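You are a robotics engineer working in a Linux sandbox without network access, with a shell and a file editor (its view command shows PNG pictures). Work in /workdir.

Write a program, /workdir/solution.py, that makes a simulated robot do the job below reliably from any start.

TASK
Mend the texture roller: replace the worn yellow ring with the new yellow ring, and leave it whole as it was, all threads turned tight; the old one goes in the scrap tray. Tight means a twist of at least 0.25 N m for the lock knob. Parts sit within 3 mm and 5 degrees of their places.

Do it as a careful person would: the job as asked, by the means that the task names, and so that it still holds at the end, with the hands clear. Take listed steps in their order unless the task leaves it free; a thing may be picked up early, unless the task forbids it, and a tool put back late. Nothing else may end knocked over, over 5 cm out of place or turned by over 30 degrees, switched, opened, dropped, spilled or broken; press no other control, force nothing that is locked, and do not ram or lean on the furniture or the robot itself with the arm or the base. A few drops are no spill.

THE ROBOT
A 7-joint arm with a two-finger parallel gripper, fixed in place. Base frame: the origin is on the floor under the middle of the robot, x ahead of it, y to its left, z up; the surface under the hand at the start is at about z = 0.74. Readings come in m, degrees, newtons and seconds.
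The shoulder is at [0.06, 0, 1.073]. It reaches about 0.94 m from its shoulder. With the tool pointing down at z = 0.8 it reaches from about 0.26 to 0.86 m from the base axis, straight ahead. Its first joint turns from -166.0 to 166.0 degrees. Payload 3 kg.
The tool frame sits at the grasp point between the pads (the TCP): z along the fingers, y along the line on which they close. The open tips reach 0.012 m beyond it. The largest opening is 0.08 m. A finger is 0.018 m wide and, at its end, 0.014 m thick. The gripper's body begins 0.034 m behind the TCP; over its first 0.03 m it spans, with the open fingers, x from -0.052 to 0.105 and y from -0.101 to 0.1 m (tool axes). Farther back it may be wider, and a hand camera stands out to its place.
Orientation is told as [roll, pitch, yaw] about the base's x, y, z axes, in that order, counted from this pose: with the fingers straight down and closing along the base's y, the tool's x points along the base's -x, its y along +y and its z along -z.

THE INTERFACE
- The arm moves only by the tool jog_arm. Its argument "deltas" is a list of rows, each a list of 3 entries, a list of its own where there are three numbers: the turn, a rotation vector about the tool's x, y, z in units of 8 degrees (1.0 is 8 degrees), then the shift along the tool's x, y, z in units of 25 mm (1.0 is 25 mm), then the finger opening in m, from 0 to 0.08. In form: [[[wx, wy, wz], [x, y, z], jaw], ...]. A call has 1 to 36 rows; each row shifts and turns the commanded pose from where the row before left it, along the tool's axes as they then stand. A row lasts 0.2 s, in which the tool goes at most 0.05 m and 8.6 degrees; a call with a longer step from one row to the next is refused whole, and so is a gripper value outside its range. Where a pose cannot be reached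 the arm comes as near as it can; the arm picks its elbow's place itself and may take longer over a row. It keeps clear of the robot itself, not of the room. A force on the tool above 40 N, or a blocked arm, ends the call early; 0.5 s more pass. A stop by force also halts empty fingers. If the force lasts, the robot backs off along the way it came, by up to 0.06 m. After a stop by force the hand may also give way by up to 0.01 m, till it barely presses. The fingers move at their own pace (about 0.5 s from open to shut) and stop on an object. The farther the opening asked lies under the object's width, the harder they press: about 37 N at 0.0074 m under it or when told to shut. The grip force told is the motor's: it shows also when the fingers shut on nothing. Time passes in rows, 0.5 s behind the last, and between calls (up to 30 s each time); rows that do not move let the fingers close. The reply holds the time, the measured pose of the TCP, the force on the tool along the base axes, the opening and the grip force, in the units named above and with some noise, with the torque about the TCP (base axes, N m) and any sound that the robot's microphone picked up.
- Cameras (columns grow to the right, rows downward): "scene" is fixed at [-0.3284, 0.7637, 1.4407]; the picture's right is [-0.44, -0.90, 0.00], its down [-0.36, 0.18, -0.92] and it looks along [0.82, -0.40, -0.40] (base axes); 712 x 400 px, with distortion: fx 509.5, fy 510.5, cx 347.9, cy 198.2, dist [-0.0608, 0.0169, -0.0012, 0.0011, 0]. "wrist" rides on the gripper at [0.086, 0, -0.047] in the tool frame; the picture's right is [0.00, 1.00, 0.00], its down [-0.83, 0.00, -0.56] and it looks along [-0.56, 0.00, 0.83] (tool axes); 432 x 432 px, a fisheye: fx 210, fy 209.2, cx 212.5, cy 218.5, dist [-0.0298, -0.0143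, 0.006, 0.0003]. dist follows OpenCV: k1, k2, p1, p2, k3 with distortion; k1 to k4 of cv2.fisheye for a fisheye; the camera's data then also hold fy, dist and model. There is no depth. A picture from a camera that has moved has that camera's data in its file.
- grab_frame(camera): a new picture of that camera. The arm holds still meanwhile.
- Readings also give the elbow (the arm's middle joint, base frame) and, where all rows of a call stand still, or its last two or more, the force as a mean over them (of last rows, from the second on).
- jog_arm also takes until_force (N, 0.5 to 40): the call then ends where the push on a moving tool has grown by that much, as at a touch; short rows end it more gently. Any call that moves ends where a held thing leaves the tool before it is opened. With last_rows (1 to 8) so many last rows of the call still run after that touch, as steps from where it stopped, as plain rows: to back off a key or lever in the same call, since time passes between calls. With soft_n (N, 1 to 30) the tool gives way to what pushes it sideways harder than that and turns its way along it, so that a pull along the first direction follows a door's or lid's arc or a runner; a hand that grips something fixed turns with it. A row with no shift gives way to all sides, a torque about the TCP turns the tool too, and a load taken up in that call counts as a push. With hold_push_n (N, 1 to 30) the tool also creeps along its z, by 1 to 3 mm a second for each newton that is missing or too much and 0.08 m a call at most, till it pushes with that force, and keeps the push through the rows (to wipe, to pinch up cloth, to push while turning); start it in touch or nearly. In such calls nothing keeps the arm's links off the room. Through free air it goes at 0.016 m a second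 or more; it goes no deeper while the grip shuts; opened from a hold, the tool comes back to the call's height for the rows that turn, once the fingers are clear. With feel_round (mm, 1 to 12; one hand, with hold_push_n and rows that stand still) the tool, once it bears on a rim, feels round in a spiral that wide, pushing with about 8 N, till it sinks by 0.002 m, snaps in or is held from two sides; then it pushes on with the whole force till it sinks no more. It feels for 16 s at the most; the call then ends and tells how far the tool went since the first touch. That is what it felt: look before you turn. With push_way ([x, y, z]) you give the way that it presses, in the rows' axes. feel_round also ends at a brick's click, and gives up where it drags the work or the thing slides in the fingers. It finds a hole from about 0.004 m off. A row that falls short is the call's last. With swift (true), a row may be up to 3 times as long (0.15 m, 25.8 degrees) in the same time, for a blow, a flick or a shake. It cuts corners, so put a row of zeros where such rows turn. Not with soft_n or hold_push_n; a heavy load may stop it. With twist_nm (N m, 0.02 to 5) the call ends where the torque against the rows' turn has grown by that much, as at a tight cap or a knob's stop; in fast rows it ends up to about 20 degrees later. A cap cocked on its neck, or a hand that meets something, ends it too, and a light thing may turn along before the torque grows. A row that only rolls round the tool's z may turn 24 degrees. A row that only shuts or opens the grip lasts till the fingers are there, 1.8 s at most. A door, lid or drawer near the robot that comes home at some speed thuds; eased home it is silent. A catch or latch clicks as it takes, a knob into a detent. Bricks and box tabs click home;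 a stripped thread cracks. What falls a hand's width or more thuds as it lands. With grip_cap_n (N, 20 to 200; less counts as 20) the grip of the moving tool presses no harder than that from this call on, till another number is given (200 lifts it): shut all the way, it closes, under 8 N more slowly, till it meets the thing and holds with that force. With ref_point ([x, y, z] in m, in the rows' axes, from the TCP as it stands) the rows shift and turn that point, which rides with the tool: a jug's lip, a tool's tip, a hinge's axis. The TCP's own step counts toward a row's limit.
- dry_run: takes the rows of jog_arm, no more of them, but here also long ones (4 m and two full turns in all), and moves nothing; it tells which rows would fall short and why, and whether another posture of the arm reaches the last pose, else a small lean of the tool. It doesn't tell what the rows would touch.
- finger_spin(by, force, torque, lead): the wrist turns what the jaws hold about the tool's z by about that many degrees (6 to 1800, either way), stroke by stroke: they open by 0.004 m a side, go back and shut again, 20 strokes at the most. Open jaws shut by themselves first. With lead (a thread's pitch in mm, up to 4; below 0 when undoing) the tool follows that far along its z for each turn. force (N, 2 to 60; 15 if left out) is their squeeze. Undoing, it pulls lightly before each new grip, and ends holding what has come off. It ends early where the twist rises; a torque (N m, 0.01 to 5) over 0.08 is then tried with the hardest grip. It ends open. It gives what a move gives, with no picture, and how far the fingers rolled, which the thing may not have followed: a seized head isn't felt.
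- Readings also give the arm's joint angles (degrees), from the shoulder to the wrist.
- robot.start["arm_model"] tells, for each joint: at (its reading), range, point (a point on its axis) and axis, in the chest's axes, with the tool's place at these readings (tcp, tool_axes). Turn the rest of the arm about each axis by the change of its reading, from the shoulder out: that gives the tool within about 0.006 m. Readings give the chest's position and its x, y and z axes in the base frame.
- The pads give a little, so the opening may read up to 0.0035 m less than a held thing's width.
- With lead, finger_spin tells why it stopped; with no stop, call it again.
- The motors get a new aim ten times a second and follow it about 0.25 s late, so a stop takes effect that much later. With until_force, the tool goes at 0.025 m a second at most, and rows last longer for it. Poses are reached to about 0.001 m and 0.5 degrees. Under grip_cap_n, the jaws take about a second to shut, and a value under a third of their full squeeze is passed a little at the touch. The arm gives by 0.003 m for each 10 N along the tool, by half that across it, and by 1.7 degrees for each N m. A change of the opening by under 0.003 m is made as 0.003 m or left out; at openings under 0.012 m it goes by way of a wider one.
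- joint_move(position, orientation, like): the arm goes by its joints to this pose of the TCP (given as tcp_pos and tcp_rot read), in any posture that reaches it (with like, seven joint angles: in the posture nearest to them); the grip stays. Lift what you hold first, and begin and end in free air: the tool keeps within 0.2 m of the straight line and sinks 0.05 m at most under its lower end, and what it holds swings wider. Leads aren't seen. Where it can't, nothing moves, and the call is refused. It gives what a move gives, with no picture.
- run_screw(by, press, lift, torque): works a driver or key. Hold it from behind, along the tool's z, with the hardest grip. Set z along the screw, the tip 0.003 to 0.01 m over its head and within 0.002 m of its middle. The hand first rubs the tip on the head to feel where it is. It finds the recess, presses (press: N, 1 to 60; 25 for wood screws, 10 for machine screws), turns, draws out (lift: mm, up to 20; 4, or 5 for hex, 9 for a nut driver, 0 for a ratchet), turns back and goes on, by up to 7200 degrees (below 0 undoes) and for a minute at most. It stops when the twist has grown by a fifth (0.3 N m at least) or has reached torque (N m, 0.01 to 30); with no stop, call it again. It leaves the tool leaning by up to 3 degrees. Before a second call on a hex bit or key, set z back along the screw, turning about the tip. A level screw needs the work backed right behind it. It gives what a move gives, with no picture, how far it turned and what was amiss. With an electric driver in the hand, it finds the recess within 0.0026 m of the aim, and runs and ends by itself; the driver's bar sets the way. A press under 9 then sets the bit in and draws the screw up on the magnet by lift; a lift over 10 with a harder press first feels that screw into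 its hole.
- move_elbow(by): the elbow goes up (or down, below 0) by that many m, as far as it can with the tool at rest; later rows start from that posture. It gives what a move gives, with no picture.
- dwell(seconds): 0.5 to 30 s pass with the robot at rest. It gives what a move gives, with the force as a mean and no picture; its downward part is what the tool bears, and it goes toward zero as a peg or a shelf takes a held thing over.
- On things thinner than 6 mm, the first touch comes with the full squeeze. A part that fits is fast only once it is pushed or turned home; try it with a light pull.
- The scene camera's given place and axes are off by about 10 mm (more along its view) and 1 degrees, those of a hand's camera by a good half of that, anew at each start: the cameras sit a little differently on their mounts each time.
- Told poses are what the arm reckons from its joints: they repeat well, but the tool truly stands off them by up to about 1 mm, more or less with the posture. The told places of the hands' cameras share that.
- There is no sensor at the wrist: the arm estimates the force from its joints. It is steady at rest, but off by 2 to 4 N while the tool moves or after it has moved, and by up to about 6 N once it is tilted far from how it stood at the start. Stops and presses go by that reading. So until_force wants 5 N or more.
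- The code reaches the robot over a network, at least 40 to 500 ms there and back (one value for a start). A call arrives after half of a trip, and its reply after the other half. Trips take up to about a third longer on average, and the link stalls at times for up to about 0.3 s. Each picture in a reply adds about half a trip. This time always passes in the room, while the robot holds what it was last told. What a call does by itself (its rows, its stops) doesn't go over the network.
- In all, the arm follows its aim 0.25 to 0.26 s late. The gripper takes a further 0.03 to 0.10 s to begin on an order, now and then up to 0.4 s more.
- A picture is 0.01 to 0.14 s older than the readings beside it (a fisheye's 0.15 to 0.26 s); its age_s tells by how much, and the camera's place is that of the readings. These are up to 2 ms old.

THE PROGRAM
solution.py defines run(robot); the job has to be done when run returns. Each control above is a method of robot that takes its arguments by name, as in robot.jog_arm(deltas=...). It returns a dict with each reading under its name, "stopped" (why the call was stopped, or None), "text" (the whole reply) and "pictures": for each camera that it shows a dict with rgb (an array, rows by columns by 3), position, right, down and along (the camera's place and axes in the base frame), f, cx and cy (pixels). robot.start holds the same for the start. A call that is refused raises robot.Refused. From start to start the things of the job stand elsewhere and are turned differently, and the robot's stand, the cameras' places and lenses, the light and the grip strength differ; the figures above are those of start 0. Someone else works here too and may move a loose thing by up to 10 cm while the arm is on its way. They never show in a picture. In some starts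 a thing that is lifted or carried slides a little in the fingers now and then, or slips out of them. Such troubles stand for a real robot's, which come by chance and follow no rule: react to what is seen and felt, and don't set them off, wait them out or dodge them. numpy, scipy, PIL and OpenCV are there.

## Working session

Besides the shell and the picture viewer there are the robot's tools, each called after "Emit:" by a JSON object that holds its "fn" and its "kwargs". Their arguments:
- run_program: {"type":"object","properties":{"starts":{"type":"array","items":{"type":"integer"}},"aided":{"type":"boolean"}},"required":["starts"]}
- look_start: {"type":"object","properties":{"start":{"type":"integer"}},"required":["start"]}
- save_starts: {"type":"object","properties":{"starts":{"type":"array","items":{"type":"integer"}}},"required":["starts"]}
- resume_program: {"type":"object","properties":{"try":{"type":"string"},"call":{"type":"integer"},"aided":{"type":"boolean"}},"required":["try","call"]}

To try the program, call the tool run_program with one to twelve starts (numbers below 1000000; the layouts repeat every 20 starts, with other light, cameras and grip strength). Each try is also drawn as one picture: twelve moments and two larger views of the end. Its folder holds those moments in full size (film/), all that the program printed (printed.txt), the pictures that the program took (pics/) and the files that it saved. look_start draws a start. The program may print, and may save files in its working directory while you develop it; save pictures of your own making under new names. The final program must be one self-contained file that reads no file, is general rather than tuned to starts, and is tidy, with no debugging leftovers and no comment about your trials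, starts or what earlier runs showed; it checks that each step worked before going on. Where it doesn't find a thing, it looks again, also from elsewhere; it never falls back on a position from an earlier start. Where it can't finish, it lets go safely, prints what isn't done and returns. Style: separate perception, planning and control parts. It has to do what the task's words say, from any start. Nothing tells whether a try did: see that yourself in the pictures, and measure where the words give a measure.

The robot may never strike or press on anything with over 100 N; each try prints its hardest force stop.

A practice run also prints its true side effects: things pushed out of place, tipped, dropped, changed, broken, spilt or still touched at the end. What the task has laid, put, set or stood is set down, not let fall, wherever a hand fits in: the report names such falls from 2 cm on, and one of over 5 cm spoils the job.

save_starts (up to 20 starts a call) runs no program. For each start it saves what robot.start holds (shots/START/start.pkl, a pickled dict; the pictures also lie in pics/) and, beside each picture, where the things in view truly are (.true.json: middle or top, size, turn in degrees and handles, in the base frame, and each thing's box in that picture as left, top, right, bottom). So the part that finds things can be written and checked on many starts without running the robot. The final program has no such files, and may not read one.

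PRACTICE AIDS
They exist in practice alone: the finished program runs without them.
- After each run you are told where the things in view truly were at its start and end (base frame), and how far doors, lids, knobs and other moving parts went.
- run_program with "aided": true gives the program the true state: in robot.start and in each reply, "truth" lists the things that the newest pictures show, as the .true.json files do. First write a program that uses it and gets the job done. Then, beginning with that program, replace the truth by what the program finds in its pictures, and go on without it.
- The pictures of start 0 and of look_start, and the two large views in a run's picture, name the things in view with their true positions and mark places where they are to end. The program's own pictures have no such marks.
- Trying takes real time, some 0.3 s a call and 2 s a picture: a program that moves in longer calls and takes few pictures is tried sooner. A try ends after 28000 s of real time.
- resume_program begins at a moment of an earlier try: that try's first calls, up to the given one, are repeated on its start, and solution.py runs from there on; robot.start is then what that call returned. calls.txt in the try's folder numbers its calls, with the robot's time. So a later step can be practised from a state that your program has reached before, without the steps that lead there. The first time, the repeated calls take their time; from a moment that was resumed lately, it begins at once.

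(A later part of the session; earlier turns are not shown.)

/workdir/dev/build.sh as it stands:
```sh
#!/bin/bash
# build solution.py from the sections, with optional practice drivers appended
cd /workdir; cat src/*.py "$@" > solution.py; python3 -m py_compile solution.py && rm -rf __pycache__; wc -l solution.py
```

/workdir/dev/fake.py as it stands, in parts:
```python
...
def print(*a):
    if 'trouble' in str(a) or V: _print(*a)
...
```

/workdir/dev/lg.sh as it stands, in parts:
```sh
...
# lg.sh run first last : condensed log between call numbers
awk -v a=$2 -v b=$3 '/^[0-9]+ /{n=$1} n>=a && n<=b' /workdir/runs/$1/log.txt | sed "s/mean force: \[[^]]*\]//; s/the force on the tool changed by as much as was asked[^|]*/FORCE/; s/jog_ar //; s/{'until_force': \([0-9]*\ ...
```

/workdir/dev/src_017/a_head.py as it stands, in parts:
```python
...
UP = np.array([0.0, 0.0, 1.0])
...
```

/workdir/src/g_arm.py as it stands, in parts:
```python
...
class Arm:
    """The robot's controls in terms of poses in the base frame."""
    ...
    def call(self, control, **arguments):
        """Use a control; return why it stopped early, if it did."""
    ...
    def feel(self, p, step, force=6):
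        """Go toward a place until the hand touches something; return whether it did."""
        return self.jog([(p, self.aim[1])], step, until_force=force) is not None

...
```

```bash
cd /workdir && cat src/d_find.py
```

```text
SURE = 0.25                     # the support from which an outline counts as seen
CERTAIN = 0.38                  # the same for a thin part on its edge, which looks like any line
FLAT = 8.0                      # the tilt up to which a part counts as lying flat


@dataclass
class Pose:
    """Where a part is: its middle and the direction of its bore, toward its top."""
    centre: np.ndarray
    axis: np.ndarray

    @property
    def tilt(self):
        return np.degrees(np.arccos(np.clip(self.axis[2], -1, 1)))

    @property
    def is_level(self):
        """Whether the part lies flat, either way up."""
        return not FLAT <= self.tilt <= 180 - FLAT


def circle(axes, toward, count):
    """Radial and tangent directions round axes, beginning on the side of `toward`."""
    side = unit(np.cross(axes, toward + [1e-7, 2e-7, 0]))[:, None]
    front = np.cross(side, axes[:, None])
    angle = (np.arange(count)[:, None] + 0.5) * 2 * np.pi / count
    sine, cosine = np.sin(angle), np.cos(angle)
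    return cosine * front + sine * side, cosine * side - sine * front


def disc_support(view, kind, centres, axes, blur, count=48, lobe=None):
    """How well the outline of a part shows in a picture, for rows of poses.

    lobe gives for each pose the direction of one of the rim's lobes.
    """
    toward = view.origin - centres
    slant = (unit(toward) * axes).sum(-1, keepdims=True)
    facing = np.where(slant < 0, -axes, axes)
    radial, tangent = circle(facing, toward, count)
    rim, along = kind.rim * radial, tangent
    if lobe is not None:
        angle = kind.lobes * np.arctan2(-tangent @ lobe[..., None], radial @ lobe[..., None])
        rim = rim + 0.0014 * np.cos(angle) * radial
        along = tangent - 0.0014 * kind.lobes / kind.rim * np.sin(angle) * radial
    half, step = kind.height / 2, np.array([-0.3, 0, 0.3])[:, None, None]
    length = np.sqrt(1.001 - (tangent * unit(toward)[:, None]).sum(-1) ** 2)
    flanks, inner = [count // 4, 3 * count // 4], 0.6 * np.abs(slant)

    def drum(rim, along, radius, bottom, top):
        """Points, tangents and weights of the outline of a piece between two heights."""
        middle, rise = centres + (bottom + top) / 2 * axes, (top - bottom) * facing
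        wall_shows = (radial * toward[:, None]).sum(-1) > radius
        sides = np.concatenate((middle + step * rise)[:, :, None] + rim[:, flanks], 1)
        return [(middle[:, None] + rise[:, None] / 2 + rim, along,
                 radius * length * np.where(wall_shows, inner, 1)),
                (middle[:, None] - rise[:, None] / 2 + rim, along, radius * length * wall_shows),
                (sides, np.stack([facing] * 6, 1),
                 np.tile(1 - slant ** 2, 6) * count * (top - bottom) / (6 * np.pi))]

    lines = drum(rim, along, kind.rim, kind.hub - half, half)
    lines.append(((centres + half * facing)[:, None] + kind.bore * radial[:, ::2], tangent[:, ::2],
                  kind.rim * length[:, ::2] * slant ** 2))
    if kind.hub:
        for points, tangents, weights in drum(kind.radius / 2 * radial, tangent, kind.radius / 2,
                                              -half, kind.hub - half):
            under = (centres + (kind.hub - half) * axes)[:, None] - points
            past = (under * axes[:, None]).sum(-1) / np.where(np.abs(slant) < 0.01, 0.01, slant)
            out = np.linalg.norm(past[..., None] * unit(toward)[:, None] - under, axis=-1) > kind.rim
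            lines.append((points, tangents, weights * np.where(out, 1, 1.5 * inner * (slant < 0))))
    return view.support(*(np.concatenate(each, 1) for each in zip(*lines)), blur, closed=True)


def fit_disc(views, kind, pose, shift, rise=0.0, tilt=0.0):
    """The pose near a given one that suits the pictures best, and its support."""
    sideways = circle(pose.axis[None], np.ones((1, 3)), 4)[0][0, :2]

    def axes_of(rows):
        return unit(pose.axis + rows[..., 3:5] @ sideways)

    def score(rows, blur):
        lobe = level(rows[:, 5])[:, :2] @ sideways if kind.lobes else None
        return np.mean([disc_support(view, kind, rows[:, :3], axes_of(rows), blur, lobe=lobe)
                        for view in views], 0)

    turns = np.arange(3) * 120 / kind.lobes if kind.lobes else [0]
    best, support = max((climb(score, np.r_[pose.centre, 0, 0, turn],
                               [shift, shift, rise, tilt, tilt, 6 * (kind.lobes > 0)])
                         for turn in turns), key=lambda fit: fit[1])
    return Pose(best[:3], kind.upward(axes_of(best))), support


def colours_at(view, kind, pose):
    """The colours in sight on a part, and those round it."""
    toward = unit(view.origin - pose.centre)
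    slant, radial = toward @ pose.axis, circle(pose.axis[None], toward[None], 24)[0]
    if abs(slant) > 0.5:
        radii = kind.bore + np.array([0.35, 0.65])[:, None, None] * (kind.rim - kind.bore)
        surface = np.sign(slant) * kind.height / 2 * pose.axis + radii * radial
    else:
        heights = np.linspace(-0.15, 0.3, 4)[:, None, None] * kind.height
        surface = heights * pose.axis + kind.rim * radial[:, np.arange(-4, 4)]
    halo = (kind.radius + 0.01) * circle(toward[None], np.ones((1, 3)), 24)[0]
    return [rgb[seen] for rgb, seen in (view.sample(pose.centre + at) for at in (surface, halo))]


def looks_like(view, kind, pose):
    """Whether the colours at a pose are those of a sort of part."""
    surface, around = colours_at(view, kind, pose)
    if len(surface) < 16 or len(around) < 6:
        return False
    hues = {hue: likeness(surface, hue).mean() for hue in HUES}
    red, _, blue = np.median(surface, 0)
    if kind.colour in HUES:
        sheen = {YELLOW: blue < 0.34 * red, WORN: blue > 0.22 * red}.get(kind, True)
        return sheen and hues[kind.colour] > 0.4 and hues[kind.colour] == max(hues.values())
    brightness = np.median(surface.mean(-1)) / (np.median(around.mean(-1)) + 1)
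    shade = {'black': brightness < 1.0, 'pale': brightness > 0.8}.get(kind.colour, True)
    return shade and max(hues.values()) < 0.3


def every_axis(kind, anyhow=True):
    """Directions, some 20 degrees apart, that the bore of a part may have: lying anyhow or flat."""
    axes = []
    for tilt in np.radians(np.arange(0, 181 if kind.hub else 91, 22.5 if anyhow else 180)):
        headings = np.linspace(0, 360, max(round(18 * np.sin(tilt)), 1), endpoint=False)
        axes.extend(np.sin(tilt) * level(headings) + np.cos(tilt) * UP)
    return axes


def busy_places(view, kind, centre, half):
    """The places in a square of the table where a picture shows edges, and the part's hue."""
    step = 0.0035
    places = level_grid(at_height(centre, TABLE), half, step)
    rgb, seen = view.sample(places + kind.height / 2 * UP)
    shade = cv2.GaussianBlur(np.log(np.abs(rgb) + 15), (0, 0), 0.8)
    slope = np.hypot(*np.gradient(shade, axis=(0, 1))).max(-1)
    window = (int(2 * kind.radius / step) | 1,) * 2
    busy = seen & (cv2.blur(slope, window) > 0.022)
    if kind.colour in HUES:
        busy &= cv2.blur(likeness(rgb, kind.colour), window) > 0.08
    return places[busy]


def resting_guesses(views, kind, places, axes, count):
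    """The likeliest poses of a part that rests on one of some places, along one of some axes."""
    if not len(places):
        return []
    guesses, blur = [], 1.5 if views[0].origin[2] > places[0, 2] + 0.26 else 2.5
    for axis in axes:
        centres = places + kind.clearance(axis) * UP
        scores = np.mean([np.concatenate([
            disc_support(view, kind, some, np.tile(axis, (len(some), 1)), blur, 20)
            for some in np.array_split(centres, len(centres) // 2000 + 1)]) for view in views], 0)
        for _ in range(count // len(axes) + 1):
            best = np.argmax(scores)
            guesses.append((scores[best], Pose(centres[best], axis)))
            scores[apart(centres, centres[best]) < 0.02] = 0
    guesses.sort(key=lambda guess: -guess[0])
    return [pose for score, pose in guesses[:count] if score > 0.08]


def blend(expected, seen, eye):
    """The likeliest middle of a held part, from where it was gripped and where it shows.

    A part slides mostly downward, and a picture tells least along the line of sight.
    """
    ray, slide = unit(seen - eye), np.diag([0.002, 0.002, 0.008]) ** 2
    blur = 0.0005 ** 2 * np.eye(3) + 0.004 ** 2 * np.outer(ray, ray)
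    return expected + slide @ np.linalg.solve(slide + blur, seen - expected)


def find_stud(view, axis):
    """The spindle's place as the end of its stud shows it, if it does; else as it was given."""
    radial, tangent = circle(UP[None], np.ones((1, 3)), 32)

    def score(rows, blur):
        return view.support(rows[:, None] + STUD_FACE * radial, tangent, np.ones(32), blur)

    best, support = climb(score, at_height(axis, TABLE + STUD_TOP), [0.0012, 0.0012, 0])
    return at_height(best, TABLE) if support > 0.35 and apart(best, axis) < 0.004 else axis


def fit_rectangle(views, centre, half, shift):
    """The middle, heading and support of a level rectangle that shows near a place."""
    spans = np.linspace(-0.8, 0.8, 14)
    flat = np.array([(side * half[0], s * half[1]) for side in (-1, 1) for s in spans]
                    + [(s * half[0], side * half[1]) for side in (-1, 1) for s in spans])
    runs = np.repeat([90, 0], len(flat) // 2)

    def score(rows, blur):
        turn = rows[:, 3:]
        rim = rows[:, None, :3] + flat[:, :1] * level(turn) + flat[:, 1:] * level(turn + 90)
        return np.mean([view.support(rim, level(turn + runs), np.ones(len(flat)), blur)
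                        for view in views], 0)

    best, support = max((climb(score, np.r_[centre, turn], [shift, shift, 0, 8])
                         for turn in range(0, 90 if half[0] == half[1] else 180, 30)),
                        key=lambda fit: fit[1])
    return best[:3], best[3], support


def find_plate(views, axis):
    """The boxes round the roller's base plate and its lugs; a round one if it is not seen."""
    _, heading, support = fit_rectangle(views, axis + PLATE_HEIGHT * UP, PLATE_HALF, 0.0005)
    if support < 0.17:
        return [Post(axis, LUGS_HALF[0], TABLE + PLATE_HEIGHT)]
    return [Block.standing(axis, heading, np.add(half, 0.0015), PLATE_HEIGHT)
            for half in (PLATE_HALF, LUGS_HALF)]


@dataclass
class Tray:
    centre: np.ndarray
    heading: float

    def walls(self):
        return [Block.standing(self.centre + (TRAY_HALF - 0.002) * level(turn), turn,
                               (0.003, TRAY_HALF), TRAY_HEIGHT)
                for turn in self.heading + np.arange(0, 360, 90)]

    def holds(self, pose):
        inside = np.abs(level(self.heading + np.array([0, 90])) @ (pose.centre - self.centre))
        return inside.max() < TRAY_HALF - 0.01


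def find_tray(views, centre, half):
    """The red tray within a square round a place, or None."""
    step = 0.004
    places = level_grid(at_height(centre, TABLE + TRAY_HEIGHT / 2), half + TRAY_HALF, step)
    samples = [view.sample(places) for view in views]
    red = sum(likeness(rgb, 'red') * seen for rgb, seen in samples) / np.maximum(
        sum(seen for _, seen in samples), 1)
    cover = cv2.blur(np.float32(red), (int(1.9 * TRAY_HALF / step) | 1,) * 2)
    index = np.unravel_index(np.argmax(cover), cover.shape)
    if cover[index] < 0.4:
        return None
    middle, heading, support = fit_rectangle(
        views, at_height(places[index], TABLE + TRAY_HEIGHT), (TRAY_HALF, TRAY_HALF), 0.005)
    return Tray(at_height(middle, TABLE), heading) if support > 0.2 else None


def bare_table(views, centre, half):
    """Places round the roller, with the room that the bare table leaves round each.

    The table is the plain area that joins the roller's foot in most of the pictures.
    """
    step = 0.004
    places = level_grid(at_height(centre, TABLE), half, step)
    near = np.abs(apart(places, centre) - 0.12) < 0.03
    votes, voters = np.zeros((2,) + near.shape)
    for view in views:
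        rgb, seen = view.sample(places)
        shade = cv2.GaussianBlur(np.log(np.abs(rgb) + 15), (0, 0), 0.8)
        slope = np.hypot(*np.gradient(shade, axis=(0, 1))).max(-1)
        count, areas = cv2.connectedComponents(np.uint8(seen & (slope < 0.045)), connectivity=4)
        sizes = np.bincount(areas[near], minlength=count)
        votes += (areas > 0) & (sizes[areas] > 0.1 * near.sum())
        voters += seen
    covered = np.uint8((votes < 2) | (votes < 0.4 * voters))
    _, marks, sizes, _ = cv2.connectedComponentsWithStats(covered)
    bare = np.pad(np.uint8((marks == 0) | (sizes[marks, cv2.CC_STAT_AREA] < 8)), 1)
    return places, cv2.distanceTransform(bare, cv2.DIST_L2, 5)[1:-1, 1:-1] * step


@dataclass(eq=False)
class Part:
    """A part of the roller. Only a loose one has a pose, and that only while it is known."""
    name: str
    kind: Kind
    pose: Pose = None
    trace: np.ndarray = None    # where it went missing


class Bench:
    """What is known of the table and the things on it, kept up from the pictures."""

    def __init__(self, views, spots, roller):
        over = [v for v in views if v.tool[1][2, 2] < -0.99 and apart(v.tool[0], roller) < 0.05]
        seats = level_grid(at_height(roller, TABLE + SEATS[-2]), 0.03, 0.002).reshape(-1, 3)
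        fits = [fit_disc(over, KNOB, guess, 0.002, 0.001)
                for guess in resting_guesses(over, KNOB, seats, [UP], 2)]
        knob, support = max(fits, key=lambda fit: fit[1], default=(None, 0))
        if support < SURE:
            raise Trouble('the lock knob is not to be seen on the roller')
        self.axis = at_height(knob.centre, TABLE)
        card = find_card(spots, self.axis)
        self.fixed = find_plate(views, self.axis) + ([] if card is None else [card])
        self.places, self.room = bare_table(views, self.axis, 0.4)
        self.tray = find_tray(views, self.axis, 0.5)
        self.stack = [Part(name, kind) for name, kind in BUILD]
        self.worn = next(part for part in self.stack if part.kind == WORN)
        self.new = Part('new yellow ring', YELLOW, trace=self.axis)
        self.wanted = [self.new if part is self.worn else part for part in self.stack]
        self.loose = [self.new]
        for view in views[::-1]:
            if self.find_flat(view, self.new, self.axis, 0.4):
                break

    def seat(self, kind, index):
        """The pose of a part that sits on the spindle at a place in the stack."""
        return Pose(self.axis + (SEATS[index] + kind.height / 2) * UP, UP)

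    def others(self, but):
        return [part for part in self.loose if part is not but and part.pose is not None]

    def obstacles(self, but=None):
        stack = [part for part in self.stack if part is not but]
        tops = {part.kind.radius: TABLE + top for part, top in zip(stack, SEATS[1:])}
        tops[SHAFT_RADIUS] = TABLE + STUD_TOP
        things = self.fixed + [Post(self.axis, radius, top) for radius, top in tops.items()]
        things += [Post(part.pose.centre, part.kind.radius,
                        part.pose.centre[2] + part.kind.clearance(-part.pose.axis))
                   for part in self.others(but)]
        return things + ([] if self.tray is None else self.tray.walls())

    def take_away(self, part):
        """Forget where a part was."""
        for group in (self.stack, self.loose):
            if part in group:
                group.remove(part)
        part.pose = None

    def reserve(self, spot):
        """Keep a spot of the table from being chosen again."""
        self.room[apart(self.places, spot) < 0.015] = 0

    def lies_well(self, part):
        """Whether a loose part lies flat and upright on the table; the worn one also in the tray."""
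        pose = part.pose
        return (pose.tilt < FLAT and pose.centre[2] < TABLE + part.kind.height / 2 + 0.007
                and (part is self.worn or not self.tray.holds(pose)))

    def in_sight(self, eye, points, but=None):
        """Which places can be seen from an eye well above them, with nothing known in the way."""
        toward = unit(eye - points)
        rays = np.linspace(points + 0.03 * toward, eye, 48)
        gaps = [thing.distance(rays).min(0) for thing in self.obstacles(but)]
        return (toward[..., 2] > 0.45) & (np.min(gaps, 0) > 0.003)

    def spot_part(self, view, part, centre, half, anyhow=False):
        """Poses, the likeliest first, at which a picture shows a part round a place.

        The part is taken to lie flat, or else anyhow. A missing one may also be on the spindle.
        """
        kind = part.kind
        places = busy_places(view, kind, centre, half)
        places = places[self.is_unclaimed(places + kind.height / 2 * UP, part)]
        places = places[self.in_sight(view.origin, places + kind.height * UP, part)]
        guesses = resting_guesses([view], kind, places, every_axis(kind, anyhow), 8)
        if part.pose is None and apart(self.axis, centre) < half:
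            guesses += [Pose(self.axis + (height + kind.height / 2) * UP, UP)
                        for height in np.arange(SEATS[len(self.stack)], STUD_TOP + 0.008, 0.009)]
        fits = [fit_disc([view], kind, guess, 0.002, 0.002 * anyhow, 0.1 * anyhow)
                for guess in guesses]
        fits.sort(key=lambda fit: 0.4 * apart(fit[0].centre, centre) - fit[1])
        return [pose for pose, support in fits if support > SURE and looks_like(view, kind, pose)
                and self.is_unclaimed(pose.centre, part)]

    def is_unclaimed(self, middles, part):
        """Which places for a part's middle are clear of the stack and the other known parts."""
        clear = (apart(middles, self.axis) > 0.025) | (middles[..., 2] > TABLE + SEATS[len(self.stack)])
        for other in self.others(part):
            clear = clear & (np.linalg.norm(middles - other.pose.centre, axis=-1) > 0.012)
        return clear

    def find_flat(self, view, part, centre, half):
        """Search a square of the table for a part that lies flat; return whether it is there."""
        poses = self.spot_part(view, part, centre, half)
        if poses:
            part.pose = poses[0]
        return bool(poses)

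    def pin_down(self, views, part, guess):
        """Measure a part, however it lies, in pictures from several sides; return if it is there."""
        kind = part.kind
        places = level_grid(at_height(guess.centre, TABLE), 0.021, 0.003).reshape(-1, 3)
        guesses = [guess] + resting_guesses(views, kind, places, every_axis(kind), 4 + kind.lobes)
        fits = [fit_disc(views, kind, each, 0.003, 0.004, 0.12) for each in guesses]
        pose, support = max(fits, key=lambda fit: fit[1])
        if kind.hub:
            fits.append(fit_disc(views, kind, Pose(pose.centre, -pose.axis), 0.002, 0.003, 0.1))
            pose, support = max(fits, key=lambda fit: fit[1])
        if (support < (CERTAIN if kind.is_thin and not pose.is_level else SURE)
                or 2 * sum(looks_like(view, kind, pose) for view in views) < len(views)
                or pose.centre[2] < TABLE + kind.clearance(pose.axis) - 0.006
                or not self.is_unclaimed(pose.centre, part)):
            return False
        if pose.is_level:
            pose.axis = np.sign(pose.axis[2]) * UP
        lowest = TABLE + kind.clearance(pose.axis)
        if pose.centre[2] < lowest + 0.002:
            pose.centre[2] = lowest
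        part.pose = pose
        return True

    def confirm(self, view, part):
        """Whether a picture shows a loose part where it is thought to be; if so, measure it anew."""
        pose, support = fit_disc([view], part.kind, part.pose, 0.002)
        if part.kind.hub and np.linalg.norm(view.origin - pose.centre) < 0.17:
            turned, better = fit_disc([view], part.kind, Pose(pose.centre, -pose.axis), 0.002)
            if better > support + 0.08:
                pose, support = turned, better
        if support < SURE or not looks_like(view, part.kind, pose):
            return False
        if unit(view.origin - pose.centre)[2] > 0.7:
            part.pose = pose
        return True

    def refresh(self, view, but=None):
        """Follow the loose things that somebody has moved."""
        for part in self.others(but):
            centre = part.pose.centre
            if (part.pose.tilt < FLAT and view.sample(centre[None, None])[1].all()
                    and self.in_sight(view.origin, centre, part) and not self.confirm(view, part)):
                self.find_flat(view, part, centre, 0.13)

    def knob_is_home(self, views):
        """Whether pictures from several sides show the knob level and all the way down."""
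        seat = self.seat(KNOB, len(BUILD) - 1)
        pose, support = fit_disc(views, KNOB, seat, 0.001, 0.003)
        return support > 0.2 and pose.centre[2] < seat.centre[2] + 0.003
```

```bash
cd /workdir && cat src/a_head.py
```

```text
"""Mend the texture roller: swap its worn yellow ring for the new one.

The knob is spun off, the parts over the worn ring are laid on the table, the worn ring goes
into the scrap tray, and the roller is built up again round the new ring and turned tight.

The file has three parts: perception (what the pictures show), planning (which postures and
ways are free) and control (the moves, each with its check). Units: m, degrees, N.
"""
from collections import Counter
from contextlib import suppress
from copy import copy
from dataclasses import dataclass
from functools import partial
from itertools import combinations, islice, product

import cv2
import numpy as np
from scipy.optimize import least_squares
from scipy.spatial.transform import Rotation

# ======================================================================================
# The things of the job
# ======================================================================================

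TABLE = 0.74                    # height of the table top
UP = np.array([0.0, 0.0, 1.0])


@dataclass(frozen=True)
class Kind:
    """A sort of part: a disc with a bore.

    A ribbed or lobed rim shows at its mean radius, `rim`. The lowest `hub` of the height is
    only half as wide as the rest; a part without a hub is the same both ways up.
    """
    colour: str
    radius: float
    rim: float
    bore: float
    height: float
    lobes: int = 0
    hub: float = 0.0

    @property
    def is_thin(self):
        return self.height < 0.015

    def clearance(self, axis):
        """How high the middle stands over what the part rests on, its bore along an axis."""
        sine, cosine, half = np.hypot(axis[..., 0], axis[..., 1]), axis[..., 2], self.height / 2
        return np.max([self.radius * sine - half * cosine,
                       self.radius * sine + (half - self.hub) * cosine,
                       self.radius / 2 * sine + half * cosine], 0)

    def upward(self, axis):
        return axis if self.hub or axis[2] >= 0 else -axis


RED = Kind('red', 0.0275, 0.0269, 0.0083, 0.020)
GREEN = Kind('green', 0.0275, 0.0268, 0.0083, 0.020)
YELLOW = Kind('yellow', 0.0275, 0.0265, 0.0083, 0.020)
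WORN = Kind('yellow', 0.0275, 0.0271, 0.0083, 0.020)
SPACER = Kind('pale', 0.020, 0.020, 0.0083, 0.009)
FLANGE = Kind('metal', 0.024, 0.024, 0.0053, 0.010)
KNOB = Kind('black', 0.020, 0.0193, 0.0049, 0.020, lobes=7, hub=0.006)
HUES = ('red', 'green', 'yellow')

# The roller from the bottom up, as its card shows it; heights count from the table.
BUILD = (('lower red ring', RED), ('lowest spacer', SPACER), ('worn yellow ring', WORN),
         ('middle spacer', SPACER), ('green ring', GREEN), ('top spacer', SPACER),
         ('upper red ring', RED), ('end flange', FLANGE), ('lock knob', KNOB))
SEATS = 0.026 + np.cumsum([0] + [kind.height for _, kind in BUILD])
PLATE_HALF, LUGS_HALF, PLATE_HEIGHT = (0.0485, 0.0388), (0.07, 0.012), 0.013
SHAFT_RADIUS, SHAFT_TOP = 0.008, 0.132
STUD_FACE, STUD_TOP = 0.0044, 0.155
PITCH_MM = 1.5
TIGHT_NM = 0.25
TRAY_HALF, TRAY_HEIGHT, TRAY_FLOOR = 0.06, 0.034, 0.004
CARD_WIDTH, CARD_HEIGHT = 0.42, 0.297


class Trouble(Exception):
    """A step did not work."""


# ======================================================================================
# Geometry
# ======================================================================================

def unit(v):
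    v = np.asarray(v, float)
    return v / np.maximum(np.linalg.norm(v, axis=-1, keepdims=True), 1e-12)


def wrap(angle):
    return (np.asarray(angle) + 180) % 360 - 180


def level(heading):
    """The level unit vector that points toward a heading."""
    a = np.radians(heading)
    return np.stack([np.cos(a), np.sin(a), np.zeros_like(a)], -1)


def heading_of(v):
    return np.degrees(np.arctan2(v[..., 1], v[..., 0]))


def at_height(point, z):
    return np.array([point[0], point[1], z])


def apart(a, b):
    """Distance as seen from above."""
    return np.linalg.norm(np.asarray(a)[..., :2] - np.asarray(b)[..., :2], axis=-1)


def hand_axes(heading, lean):
    """Tool axes with the fingers down and leant toward a heading, the camera on top."""
    ahead, lean = level(heading), np.radians(lean)[..., None]
    x = np.cos(lean) * ahead + np.sin(lean) * UP
    z = np.sin(lean) * ahead - np.cos(lean) * UP
    return np.stack([x, np.cross(z, x), z], -1)


def hand_heading(axes):
    return heading_of(axes[..., 1]) + 90


def axes_from_reading(rpy):
    return Rotation.from_euler('xyz', rpy, degrees=True).as_matrix() * [-1, 1, -1]


def reading_from_axes(axes):
    return Rotation.from_matrix(axes * [-1, 1, -1]).as_euler('xyz', degrees=True)


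def turn_between(a, b):
    """Rotation vector (radians, base axes) that takes axes a to axes b."""
    return Rotation.from_matrix(b @ np.swapaxes(a, -1, -2)).as_rotvec()


def angle_of(turn):
    return np.degrees(np.linalg.norm(turn))


def straight_ways(poses, step, turn):
    """Poses along the straight ways through some poses, without the first."""
    way = []
    for (p, axes), (p_end, axes_end) in zip(poses, poses[1:]):
        spin = turn_between(axes, axes_end)
        count = np.ceil(max(np.linalg.norm(p_end - p) / step, angle_of(spin) / turn) - 1e-3)
        way += [(p + s * (p_end - p), Rotation.from_rotvec(s * spin).as_matrix() @ axes)
                for s in np.arange(1, count + 1) / max(count, 1)]
    return way or poses[-1:]


def first(things):
    return next(iter(things), None)


@dataclass
class Post:
    """An upright round obstacle that stands on the table."""
    centre: np.ndarray
    radius: float
    top: float

    def distance(self, points):
        return np.hypot(np.maximum(apart(points, self.centre) - self.radius, 0),
                        np.maximum(points[..., 2] - self.top, 0))


@dataclass
class Block:
    """A box-shaped obstacle."""
    centre: np.ndarray
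    axes: np.ndarray
    half: np.ndarray

    @classmethod
    def standing(cls, foot, heading, half, height):
        """A box that stands on a place, its first side along a heading."""
        axes = np.stack([level(heading), level(heading + 90), UP], 1)
        return cls(foot + height / 2 * UP, axes, np.array([*half, height / 2]))

    def distance(self, points):
        outside = np.abs((points - self.centre) @ self.axes) - self.half
        return np.linalg.norm(np.maximum(outside, 0), axis=-1)
```

```bash
cd /workdir && L=$(grep -n 'put on the lock knob' runs/019_start221/log.txt | head -1 | cut -d: -f1); tail -n +$L runs/019_start221/log.txt | sed "s/mean force: \[[^]]*\]//; s/the force on the tool changed by as much as was asked[^|]*/FORCE/; s/jog_ar //; s/{'until_force': \([0-9]*\)}/uf\1/; s/, /,/g" | grep -v "plan " | cut -c1-400 | head -32; for r in 020 021 022 023 024; do echo == $r; cat runs/${r}_start221/printed.txt | cut -c1-260 | head -24; done
```

```text
## put on the lock knob
259 2  t743 [0.2969,0.7542,0.9396] [0.2,45.3,-165.4] F [2.3,0.6,1.7] w 0.0622   
260 13  t746 [0.2594,0.5984,0.8155] [-0.2,-0.1,165.4] F [1.6,-1.7,3.1] w 0.0622   
262 PICTURE [ 44.  40.  29. 108. -28.  40. -76.]
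     fit_disc confirm black 0.21 moved [-4.1  0.4  0. ] tilt 180.0 lock knob err [-4.4  1.2  0. ] tilt 0 
263 15 uf6 t753 [0.2596,0.598,0.7558] [-0.2,-0.1,165.4] F [2.2,-1.2,2.4] w 0.0622   
264 1 {'grip_cap_n': 40} t754 [0.2597,0.5979,0.7558] [-0.2,-0.1,165.4] F [2.3,-1.2,2.5] w 0.0394   
     low_route None 
     low_route None 
     low_route [0.26  0.598 0.816] [0.259 0.6   0.816] [0.251 0.639 0.936] [0.222 0.776 0.936] 
265 13  t759 [0.2216,0.7757,0.9357] [-0.1,0.0,165.4] F [1.3,-0.6,1.9] w 0.0394   
267 PICTURE [ 65.  61.  29.  47. -26.  76. -79.]
     fit_disc look_at_hold black 0.41 moved [-0.7  0.2 -0.3] tilt 0.7 lock knob err [-3.   1.9 -0.7] tilt 0 
     blend [-0.3 -0.   0. ] lock knob err [-1.5  1.5  0.1] tilt 0 
     find_stud [-0.11 -0.02  0.  ] 
268 4  t767 [0.2984,0.756,0.9168] [-0.2,-0.1,165.4] F [1.5,-1.0,1.6] w 0.0393   
269 1  t768 [0.3,0.7553,0.9177] [-0.2,-0.1,165.4] F [1.0,-1.0,0.8] w 0.0393   
270 17 uf6 t771 [0.2991,0.7555,0.9077] [-0.1,-0.1,165.5] F [-0.6,-2.1,-1.3] w 0.0393 stopped in row 12: FORCE
271 finger 0 {'by': 540.0,'lead': 1.5,'force': 25,'torque': 0.5} t794 [0.3072,0.7691,0.924] [-1.8,-0.1,155.3] F [2.8,1.2,2.6] w 0.0131 the grip shut on nothing |fingers rolled: 190.0|strokes: 2 [ 63.  67.  25.  38. -24.  77. -77.]
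-- call 271
## turn the lock knob tight
272 1  t795 [0.3072,0.7688,0.9236] [-1.7,-0.1,155.4] F [1.1,-0.4,1.8] w 0.0644   
273 1  t796 [0.3071,0.7687,0.9397] [-1.7,-0.1,155.4] F [0.3,-1.7,1.4] w 0.0644   
274 1  t797 [0.2998,0.7559,0.9393] [0.3,0.2,150.2] F [0.9,-0.2,1.1] w 0.0644   
275 10 uf8 t800 [0.2995,0.7551,0.9018] [0.3,0.1,150.3] F [1.4,-0.1,2.5] w 0.0644   
276 finger 0 {'by': 900.0,'lead': 1.5,'force': 25,'torque': 0.5} t809 [0.3049,0.7637,0.9023] [0.2,-0.1,150.3] F [1.5,0.6,1.7] w 0.0291 the jaws are shut,and hold nothing |fingers rolled: 0.0|strokes: 0 [ 63.  68.  24.  38. -23.  77. -72.]
##   trouble: the lock knob is not on its stud
-- call 276
## look for the lock knob
277 2  t812 [0.3055,0.7638,0.9394] [0.3,-0.2,150.3] F [1.3,0.2,1.2] w 0.0289  heard: thud 
278 7  t814 [0.262,0.7642,1.0215] [0.1,35.1,-179.7] F [0.8,0.6,1.6] w 0.0796   
280 PICTURE [ 77.  49.  10.  58. -44.  75. -84.]
== 020
[0.299, 0.7552, 0.9078] [-0.1, -0.1, 165.5] [59.1, 62.7, 28.3, 48.7, -26.0, 73.3, -84.6]
a [([0.3, 0.755, 0.902], 0, 51.0)]
t: 778.1 | tcp_pos: [0.2999, 0.7555, 0.909] | tcp_rot: [0.0, 0.2, 75.3] | ft_force: [1.8, -0.6, 1.0] | mean force: [1.95, -0.72, 0.78] | ft_torque: [0.18, 0.23, -0.01] | width: 0.0605 | finger_force: 0.0 | joint angles: [64.8, 61.0, 16.0, 48.3, -14.7, 72.5, 1.
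b0 [([0.3, 0.755, 0.902], 0, -38.0)]
t: 786.3 | tcp_pos: [0.3001, 0.7552, 0.9087] | tcp_rot: [0.0, 0.2, -14.7] | ft_force: [0.9, -0.3, 2.0] | mean force: [1.01, -0.38, 1.91] | ft_torque: [0.17, 0.1, 0.06] | width: 0.0605 | finger_force: 0.0 | joint angles: [70.6, 59.7, 3.5, 49.1, -2.9, 71.3, 88.0
b1 [([0.3, 0.755, 0.901], 0, -128.0)]
t: 809.2 | tcp_pos: [0.2998, 0.7552, 0.909] | tcp_rot: [0.0, 0.1, 15.2] | ft_force: [1.1, -0.3, 1.3] | mean force: [1.11, -0.23, 1.31] | ft_torque: [0.09, 0.27, -0.06] | width: 0.0605 | finger_force: 0.2 | joint angles: [68.7, 59.8, 7.4, 49.1, -6.7, 71.4, 59.4
b2 [([0.3, 0.755, 0.901], 0, 142.0)]
== 021
t: 794.1 | tcp_pos: [0.3071, 0.769, 0.924] | tcp_rot: [-1.8, -0.1, 155.3] | ft_force: [2.8, 1.2, 2.6] | mean force: [3.29, 3.07, 2.94] | ft_torque: [0.16, 0.23, 0.01] | width: 0.0131 | finger_force: 21.0 | joint angles: [62.9, 66.8, 25.0, 37.6, -23.6, 77.0, -7
b0 [([0.309, 0.766, 0.903], 84, 176.0)]
== 022
778.8 [0.3001, 0.7567, 0.9126] [-0.1, 0.1, -19.6] [70.8, 60.4, 3.2, 47.3, -2.8, 72.5, 92.9] 0.0605 [0.4, 1.0, 0.8] None
b0 [([0.298, 0.765, 0.899], 45, -148.0)]
780.3 [0.3007, 0.757, 0.9129] [-0.1, 0.1, 48.2] [66.6, 61.1, 12.3, 46.7, -11.3, 73.1, 27.8] 0.0605 [2.4, 0.1, 1.8] None
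c0 [([0.298, 0.765, 0.899], 45, -148.0)]
781.8 [0.3004, 0.7567, 0.9123] [0.2, 0.1, 115.5] [62.7, 62.3, 21.0, 46.5, -19.2, 74.0, -37.1] 0.0605 [0.3, -0.2, 2.7] None
c1 [([0.298, 0.765, 0.899], 45, -148.0)]
783.4 [0.301, 0.7569, 0.9121] [-0.1, -0.1, -177.6] [59.2, 63.5, 28.9, 46.6, -26.6, 74.7, -101.8] 0.0605 [2.3, 0.0, 1.3] None
c2 [([0.298, 0.765, 0.899], 45, -148.0)]
== 023
773.1 [0.2994, 0.7555, 0.9077] [0.0, 0.0, 117.6] -38.6 0.0393 [-2.7, -4.8, 6.6] [0.1, 0.17, 0.14] None
c0 [([0.3, 0.755, 0.902], 0, 4.0)]
775.7 [0.2998, 0.7556, 0.9073] [0.0, -0.1, 69.4] 7.6 0.0393 [0.3, -1.9, 6.2] [0.0, 0.19, 0.03] None
c1 [([0.3, 0.755, 0.901], 0, -44.0)]
778.2 [0.3001, 0.7553, 0.9072] [0.1, -0.1, 21.3] 53.7 0.0393 [0.0, -2.4, 7.7] [0.0, 0.18, 0.06] None
c2 [([0.3, 0.755, 0.901], 0, -92.0)]
780.7 [0.3001, 0.755, 0.9073] [0.0, 0.0, -26.7] 99.5 0.0393 [-1.5, -6.0, 8.4] [0.12, -0.02, 0.05] None
c3 [([0.3, 0.755, 0.901], 0, -140.0)]
782.1 [0.3001, 0.755, 0.9073] [0.0, 0.1, -26.6] 99.5 0.0393 [-0.4, -0.3, 3.1] [0.19, -0.06, 0.02] stopped in row 2: the force on the tool changed by as much as was asked; the commanded pose now lies on the row's line, as far along as the tool got
d [([0.3, 0.755, 0.901], 0, -140.0)]
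822.5 [0.3001, 0.7552, 0.9046] [0.6, 0.2, -27.1] 99.2 0.0605 [2.0, 0.5, 0.6] [0.05, 0.2, 0.05] None
b0 [([0.3, 0.755, 0.899], 0, 40.0)]
== 024
773.9 [0.2997, 0.7547, 0.9077] [-0.3, 0.3, -124.6] [36.2, -152.3] 0.0393 [-1.2, -2.9, 7.8] [0.34, 0.16, -0.02] None []
c0 [([0.3, 0.755, 0.902], 0, 122.0)]
777.2 [0.2994, 0.7552, 0.9074] [-0.1, -0.1, 150.7] [25.1, -70.8] 0.0393 [-2.3, -4.3, 6.1] [0.09, 0.25, 0.03] None []
c1 [([0.3, 0.755, 0.901], 0, 38.0)]
780.5 [0.2999, 0.7555, 0.907] [0.1, 0.0, 65.9] [13.5, 10.6] 0.0393 [-3.3, -1.3, 7.2] [0.03, 0.11, 0.14] None []
c2 [([0.3, 0.755, 0.901], 0, -47.0)]
783.9 [0.3001, 0.755, 0.9067] [0.2, 0.3, -19.3] [1.5, 92.0] 0.0393 [-2.3, 3.6, 9.5] [0.09, 0.29, 0.04] None []
c3 [([0.3, 0.755, 0.901], 0, -132.0)]
812.1 [0.2992, 0.7559, 0.9048] [0.6, 0.4, 70.7] [13.4, 5.4] 0.0604 [1.4, 0.3, 2.0] [0.11, 0.24, 0.01] None []
b0 [([0.3, 0.755, 0.9], 0, -41.0)]
```

```bash
cd /workdir && cat runs/029_start319/printed.txt | cut -c1-260; for s in 221 274 374; do echo == $s;  L=$(grep -n 'put on the lock knob' runs/028_start$s/log.txt | tail -1 | cut -d: -f1); tail -n +$L runs/028_start$s/log.txt | sed "s/mean force: \[[^]]*\]//; s/the force on the tool changed by as much as was asked[^|]*/FORCE/; s/jog_ar //; s/{'until_force': \([0-9]*\)}/uf\1/; s/, /,/g" | grep -E "hold_push|finger|uf6" | cut -c1-330; done
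```

```text
777.8 [0.7114, 0.2866, 0.9075] [0.3, 0.4, 59.7] [13.2, -30.5] 0.0389 [0.7, 0.1, 1.4] [0.04, -0.1, 0.06] None []
a [([0.711, 0.286, 0.902], 0, -12.0)]
780.5 [0.711, 0.2886, 0.9069] [0.6, 0.2, 92.5] [18.9, -60.7] 0.0391 [-4.3, 0.6, 6.6] [0.04, -0.15, -0.13] None []
c0 [([0.711, 0.286, 0.902], 0, -8.0)]
783.2 [0.7037, 0.2968, 0.907] [0.5, -0.4, 124.6] [24.7, -89.7] 0.0383 [-23.6, 8.8, 8.1] [0.2, -0.16, -0.79] None []
c1 [([0.711, 0.286, 0.902], 0, -8.0)]
785.1 [0.6979, 0.2984, 0.9066] [0.9, -0.5, 136.6] [26.9, -100.3] 0.0346 [-3.4, -2.0, 2.8] [0.18, -0.15, -0.08] stopped in row 4: the force on the tool passed its limit at 44 N (the readings are from after the stop); the commanded pose is now the measured one [
c2 [([0.711, 0.286, 0.902], 0, -11.0)]
786.9 [0.6888, 0.3044, 0.9062] [0.9, -0.4, 145.3] [28.5, -107.4] 0.0 [-1.0, 1.7, -0.4] [0.13, -0.02, -0.15] stopped in row 4: the force on the tool passed its limit at 42 N (the readings are from after the stop); the commanded pose is now the measured one []
c3 [([0.711, 0.286, 0.902], 0, -76.0)]
789.7 [0.6844, 0.3125, 0.9018] [0.3, 1.1, 60.7] [13.5, -28.1] 0.0 [-14.1, 14.5, 11.5] [-0.24, -0.28, -0.05] None []
c4 [([0.711, 0.286, 0.902], 0, -24.0)]
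792.5 [0.6879, 0.3038, 0.9003] [-0.9, 0.8, -24.6] [-1.6, 49.7] 0.0 [-5.1, 1.9, 4.2] [-0.05, -0.18, -0.05] None []
c5 [([0.711, 0.286, 0.902], 0, 56.0)]
795.1 [0.6852, 0.3172, 0.8979] [-0.2, -1.0, -108.2] [-34.8, 120.2] 0.0 [-9.4, 23.2, 11.1] [-0.55, -0.41, 0.23] None []
c6 [([0.711, 0.285, 0.903], 6, 95.0)]
== 221
286 15 uf6 t839 [0.2584,0.5982,0.7561] [0.1,0.0,165.1] F [1.2,1.6,2.8] w 0.0622   
296 16 uf6 t862 [0.2994,0.7553,0.9078] [0.1,0.0,164.2] F [0.0,-1.8,-1.9] w 0.0393 stopped in row 13: FORCE
297 30 {'hold_push_n': 8,'soft_n': 6} t869 [0.2996,0.7551,0.9059] [-0.1,-0.6,-119.9] F [0.3,-3.3,8.1] w 0.0393   
298 30 {'hold_push_n': 8,'soft_n': 6} t876 [0.3,0.7551,0.9053] [-0.1,0.4,-11.9] F [-0.7,-5.1,9.6] w 0.0393   
302 finger 0 {'by': 900.0,'lead': 1.5,'force': 25,'torque': 0.5} t943 [0.2998,0.7552,0.8996] [0.0,-0.3,-12.9] F [2.0,-0.5,0.6] w 0.0605  |fingers rolled: 900.0|strokes: 6 [72. 60.  1. 50. -1. 70. 86.]
304 finger 0 {'by': 900.0,'lead': 1.5,'force': 25,'torque': 0.5} t1009 [0.2995,0.7559,0.8985] [-0.2,-0.5,-13.6] F [1.3,-0.1,2.2] w 0.0602  |fingers rolled: 900.0|strokes: 6 [72. 61.  0. 48. -1. 71. 86.]
307 finger 0 {'by': 900.0,'lead': 1.5,'force': 25,'torque': 0.5} t1037 [0.2998,0.7552,0.9013] [-0.2,0.0,66.9] F [1.4,0.5,2.9] w 0.0597 the twist at the wrist rose to the torque asked for |fingers rolled: 132.0|strokes: 3 [ 67.  61.  12.  49. -11.  71.   9.]
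309 finger 0 {'by': 90.0,'lead': 1.5,'force': 25,'torque': 0.5} t1056 [0.3004,0.7549,0.8997] [0.1,0.1,-23.3] F [0.0,0.4,2.5] w 0.0592  |fingers rolled: 90.0|strokes: 3 [73. 60. -1. 50.  1. 70. 95.]
311 finger 0 {'by': 90.0,'lead': 1.5,'force': 25,'torque': 0.4} t1076 [0.2995,0.7549,0.8999] [0.0,0.1,32.0] F [1.2,-0.1,2.4] w 0.0597 the twist at the wrist rose to the torque asked for |fingers rolled: 1.0|strokes: 2 [69. 60.  7. 49. -7. 71. 43.]
== 274
248 16 uf6 t727 [0.3773,0.5199,0.7552] [0.0,-0.1,134.9] F [-1.1,1.1,-0.7] w 0.0651   
256 17 uf6 t746 [0.2484,0.656,0.9081] [0.0,0.0,150.1] F [-1.4,2.1,-1.1] w 0.0387 stopped in row 12: FORCE
257 30 {'hold_push_n': 8,'soft_n': 6} t753 [0.2497,0.6547,0.9066] [-0.1,-0.3,-112.6] F [-0.1,-4.3,8.5] w 0.039   
258 30 {'hold_push_n': 8,'soft_n': 6} t759 [0.2502,0.6553,0.9055] [-0.1,0.0,2.3] F [1.6,-0.9,8.3] w 0.039   
262 finger 0 {'by': 900.0,'lead': 1.5,'force': 25,'torque': 0.5} t825 [0.2504,0.6553,0.8981] [1.1,0.1,2.1] F [0.5,1.8,-0.7] w 0.0597  |fingers rolled: 900.0|strokes: 6 [69. 34.  5. 96. -3. 49. 74.]
264 finger 0 {'by': 900.0,'lead': 1.5,'force': 25,'torque': 0.5} t889 [0.2494,0.6552,0.8981] [0.0,0.1,1.5] F [-2.1,1.3,-0.4] w 0.0597  |fingers rolled: 900.0|strokes: 6 [70. 34.  5. 95. -4. 50. 74.]
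268 finger 0 {'by': 900.0,'lead': 1.5,'force': 25,'torque': 0.5} t916 [0.2495,0.6548,0.9015] [-0.2,-0.4,69.3] F [-1.1,1.0,-1.5] w 0.0588 the twist at the wrist rose to the torque asked for |fingers rolled: 155.0|strokes: 3 [ 59.  35.  17.  96. -13.  51.  12.]
270 finger 0 {'by': 90.0,'lead': 1.5,'force': 25,'torque': 0.5} t925 [0.2497,0.6547,0.9013] [-0.1,-0.1,-20.8] F [-0.2,0.8,-0.1] w 0.0588  |fingers rolled: 90.0|strokes: 2 [70. 34.  4. 95. -3. 51. 97.]
274 finger 0 {'by': 90.0,'lead': 1.5,'force': 25,'torque': 0.4} t940 [0.2491,0.6555,0.8991] [0.0,-0.1,-34.8] F [-0.1,-1.6,-1.9] w 0.0606 the twist at the wrist rose to the torque asked for |fingers rolled: 1.0|strokes: 2 [ 72.  34.   2.  95.  -2.  50. 110.]
== 374
242 15 uf6 t750 [0.3781,0.5192,0.755] [0.0,0.0,135.1] F [0.7,1.2,-1.3] w 0.065   
250 16 uf6 t770 [0.2494,0.6522,0.9108] [0.1,0.0,135.1] F [-0.9,-0.5,0.6] w 0.0384 stopped in row 11: FORCE
251 4 {'hold_push_n': 8,'feel_round': 5} t775 [0.2497,0.6544,0.9075] [0.0,-0.1,135.0] F [0.8,0.9,0.0] w 0.0384 stopped in row 4: it sank and bears again,or is held from two sides; the commanded pose is now the measured one |the tool went since the first touch: [0.0001,0.0021,-0.003] 
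252 30 {'hold_push_n': 8,'soft_n': 6} t782 [0.2491,0.6555,0.9058] [-0.1,0.3,-116.5] F [0.4,-0.8,6.9] w 0.0395   
253 30 {'hold_push_n': 8,'soft_n': 6} t788 [0.2486,0.6555,0.9051] [0.0,-0.1,-0.2] F [-1.0,-2.8,9.4] w 0.0395   
258 finger 0 {'by': 900.0,'lead': 1.5,'force': 25,'torque': 0.5} t857 [0.2488,0.6552,0.8998] [0.5,-0.6,-0.9] F [0.6,-0.4,-0.4] w 0.061  |fingers rolled: 900.0|strokes: 6 [73. 34.  2. 96. -2. 49. 76.]
260 finger 0 {'by': 900.0,'lead': 1.5,'force': 25,'torque': 0.5} t922 [0.2487,0.6553,0.898] [1.2,0.3,-1.9] F [2.2,-0.2,-1.5] w 0.0608  |fingers rolled: 900.0|strokes: 6 [73. 34.  1. 97. -0. 48. 76.]
264 finger 0 {'by': 900.0,'lead': 1.5,'force': 25,'torque': 0.5} t952 [0.2482,0.6547,0.9026] [-0.3,0.1,52.6] F [-0.5,0.0,-2.0] w 0.0606 the twist at the wrist rose to the torque asked for |fingers rolled: 155.0|strokes: 3 [66. 34.  9. 95. -7. 51. 25.]
266 finger 0 {'by': 90.0,'lead': 1.5,'force': 25,'torque': 0.5} t965 [0.2491,0.6556,0.8996] [0.1,-0.1,43.8] F [2.4,0.5,0.0] w 0.0587 the twist at the wrist rose to the torque asked for |fingers rolled: 1.0|strokes: 2 [67. 34.  8. 96. -6. 50. 34.]
```

```bash
cd /workdir && cat > dev/drv_probe.py <<'EOF'

def run(robot):
    arm=Arm(robot); arm.jaw=0.0
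    def show(tag):
        r=robot.grab_frame(camera='wrist')
        print('   ',tag,[(t['centre'],t.get('tilt'),t.get('yaw')) for t in r['truth'] if t['name']=='lock knob'])
    def say(tag):
        r=arm.reading; print(tag,r['t'],r['tcp_pos'],r['tcp_rot'],r['joint angles'][6],r['width'],r['ft_force'],(r.get('stopped') or '')[:60])
    say('start'); show('a')
    for a in (0,0.01,10,20,30,30):
        if a:
            n=max(int(a/5),5)
            arm.call('jog_arm',deltas=[[[0,0,a/8/n],[0,0,0],0.0]]*n,hold_push_n=8,soft_n=6); arm.aim=arm.p,arm.axes; say('roll %s'%a); show('')
        p=arm.p
        held=arm.feel(p+0.005*UP,0.001,8); say('pull %s'%held); show('')
        if not held:
            arm.feel(p-0.003*UP,0.001); say('down')
EOF
dev/build.sh dev/drv_probe.py
```

```text
2004 solution.py
```

Emit:
{"fn": "resume_program", "kwargs": {"try": "019_start221", "call": 270, "aided": true}}

```text
start 221: the program crashed; ended at 771 s after 0 calls; force stops 0; side effects: roll knob is still touched; picture: runs/030_start221/film.png
truly, at the start (base frame, m): red ring middle [0.3, 0.755, 0.776], turned 0.0 degrees; white spacer middle [0.3, 0.755, 0.79], turned 0.0 degrees; new yellow ring middle [0.417, 0.71, 0.75], turned 29.0 degrees; white spacer middle [0.3, 0.755, 0.819], turned 0.0 degrees; green ring middle [0.3, 0.755, 0.834], turned 0.0 degrees; white spacer middle [0.3, 0.755, 0.848], turned 0.0 degrees; red ring middle [0.3, 0.755, 0.863], turned 0.0 degrees; end flange middle [0.3, 0.755, 0.878], turned 0.0 degrees; lock knob middle [0.3, 0.755, 0.893], turned 0.0 degrees; worn yellow ring middle [0.3, 0.755, 0.805], turned 0.0 degrees; scrap tray top [0.03, 0.785, 0.744], turned 0.0 degrees
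truly, at the end (base frame, m): red ring middle [0.3, 0.755, 0.776], turned -1.0 degrees; white spacer middle [0.3, 0.755, 0.79], turned -1.0 degrees; new yellow ring middle [0.3, 0.755, 0.805], turned 46.0 degrees; white spacer middle [0.299, 0.755, 0.819], turned 43.0 degrees; green ring middle [0.3, 0.756, 0.834], turned 32.0 degrees; white spacer middle [0.3, 0.756, 0.848], turned -29.0 degrees; red ring middle [0.3, 0.756, 0.863], turned 15.0 degrees; end flange middle [0.3, 0.756, 0.878], turned -16.0 degrees; lock knob middle [0.3, 0.755, 0.902], turned 51.0 degrees; worn yellow ring middle [0.031, 0.787, 0.754], turned 164.0 degrees; scrap tray middle [0.03, 0.785, 0.757], turned 0.0 degrees; leaflet middle [0.345, 1.072, 0.873], turned -1.0 degrees
Traceback (most recent call last):
  File "solution.py", line 1990, in run
    arm=Arm(robot); arm.jaw=0.0
  File "solution.py", line 1351, in __init__
    origin, axes = View(robot.start['pictures']['wrist']).told
                        ~~~~~~~~~~~~~~~~~~~~~~~^^^^^^^^^
KeyError: 'wrist'
```

Emit:
{"fn": "resume_program", "kwargs": {"try": "028_start319", "call": 239, "aided": true}}

```text
start 319: the program crashed; ended at 778 s after 0 calls; force stops 0; side effects: roll knob is still touched; picture: runs/031_start319/film.png
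truly, at the start (base frame, m): red ring middle [0.711, 0.286, 0.776], turned -45.0 degrees; white spacer middle [0.711, 0.286, 0.79], turned -45.0 degrees; new yellow ring middle [0.722, 0.063, 0.75], turned 8.0 degrees; white spacer middle [0.711, 0.286, 0.819], turned -45.0 degrees; green ring middle [0.711, 0.286, 0.834], turned -45.0 degrees; white spacer middle [0.711, 0.286, 0.848], turned -45.0 degrees; red ring middle [0.711, 0.286, 0.863], turned -45.0 degrees; end flange middle [0.711, 0.286, 0.878], turned -45.0 degrees; lock knob middle [0.711, 0.286, 0.893], turned -45.0 degrees; worn yellow ring middle [0.711, 0.286, 0.805], turned -45.0 degrees; scrap tray top [0.541, 0.498, 0.744], turned -45.0 degrees
truly, at the end (base frame, m): red ring middle [0.711, 0.286, 0.776], turned -45.0 degrees; white spacer middle [0.711, 0.286, 0.79], turned -45.0 degrees; new yellow ring middle [0.71, 0.287, 0.805], turned 23.0 degrees; white spacer middle [0.711, 0.287, 0.819], turned -45.0 degrees; green ring middle [0.711, 0.287, 0.834], turned 30.0 degrees; white spacer middle [0.711, 0.287, 0.848], turned -105.0 degrees; red ring middle [0.71, 0.286, 0.863], turned 0.0 degrees; end flange middle [0.711, 0.285, 0.878], turned 0.0 degrees; lock knob middle [0.711, 0.286, 0.902], turned -12.0 degrees; worn yellow ring middle [0.538, 0.498, 0.754], turned -150.0 degrees; scrap tray top [0.541, 0.498, 0.744], turned -45.0 degrees; scrap tray middle [0.541, 0.498, 0.757], turned -45.0 degrees; leaflet middle [0.953, 0.585, 0.873], turned -62.0 degrees
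Traceback (most recent call last):
  File "solution.py", line 1990, in run
    arm=Arm(robot); arm.jaw=0.0
  File "solution.py", line 1351, in __init__
    origin, axes = View(robot.start['pictures']['wrist']).told
                        ~~~~~~~~~~~~~~~~~~~~~~~^^^^^^^^^
KeyError: 'wrist'
```

```bash
cd /workdir && sed -i "s/    arm=Arm(robot); arm.jaw=0.0/    arm=Arm.__new__(Arm); arm.robot,arm.reading=robot,robot.start; arm.aim=arm.p,arm.axes; arm.jaw=0.0; arm.held_width=0/" dev/drv_probe.py && dev/build.sh dev/drv_probe.py
```

```text
2004 solution.py
```

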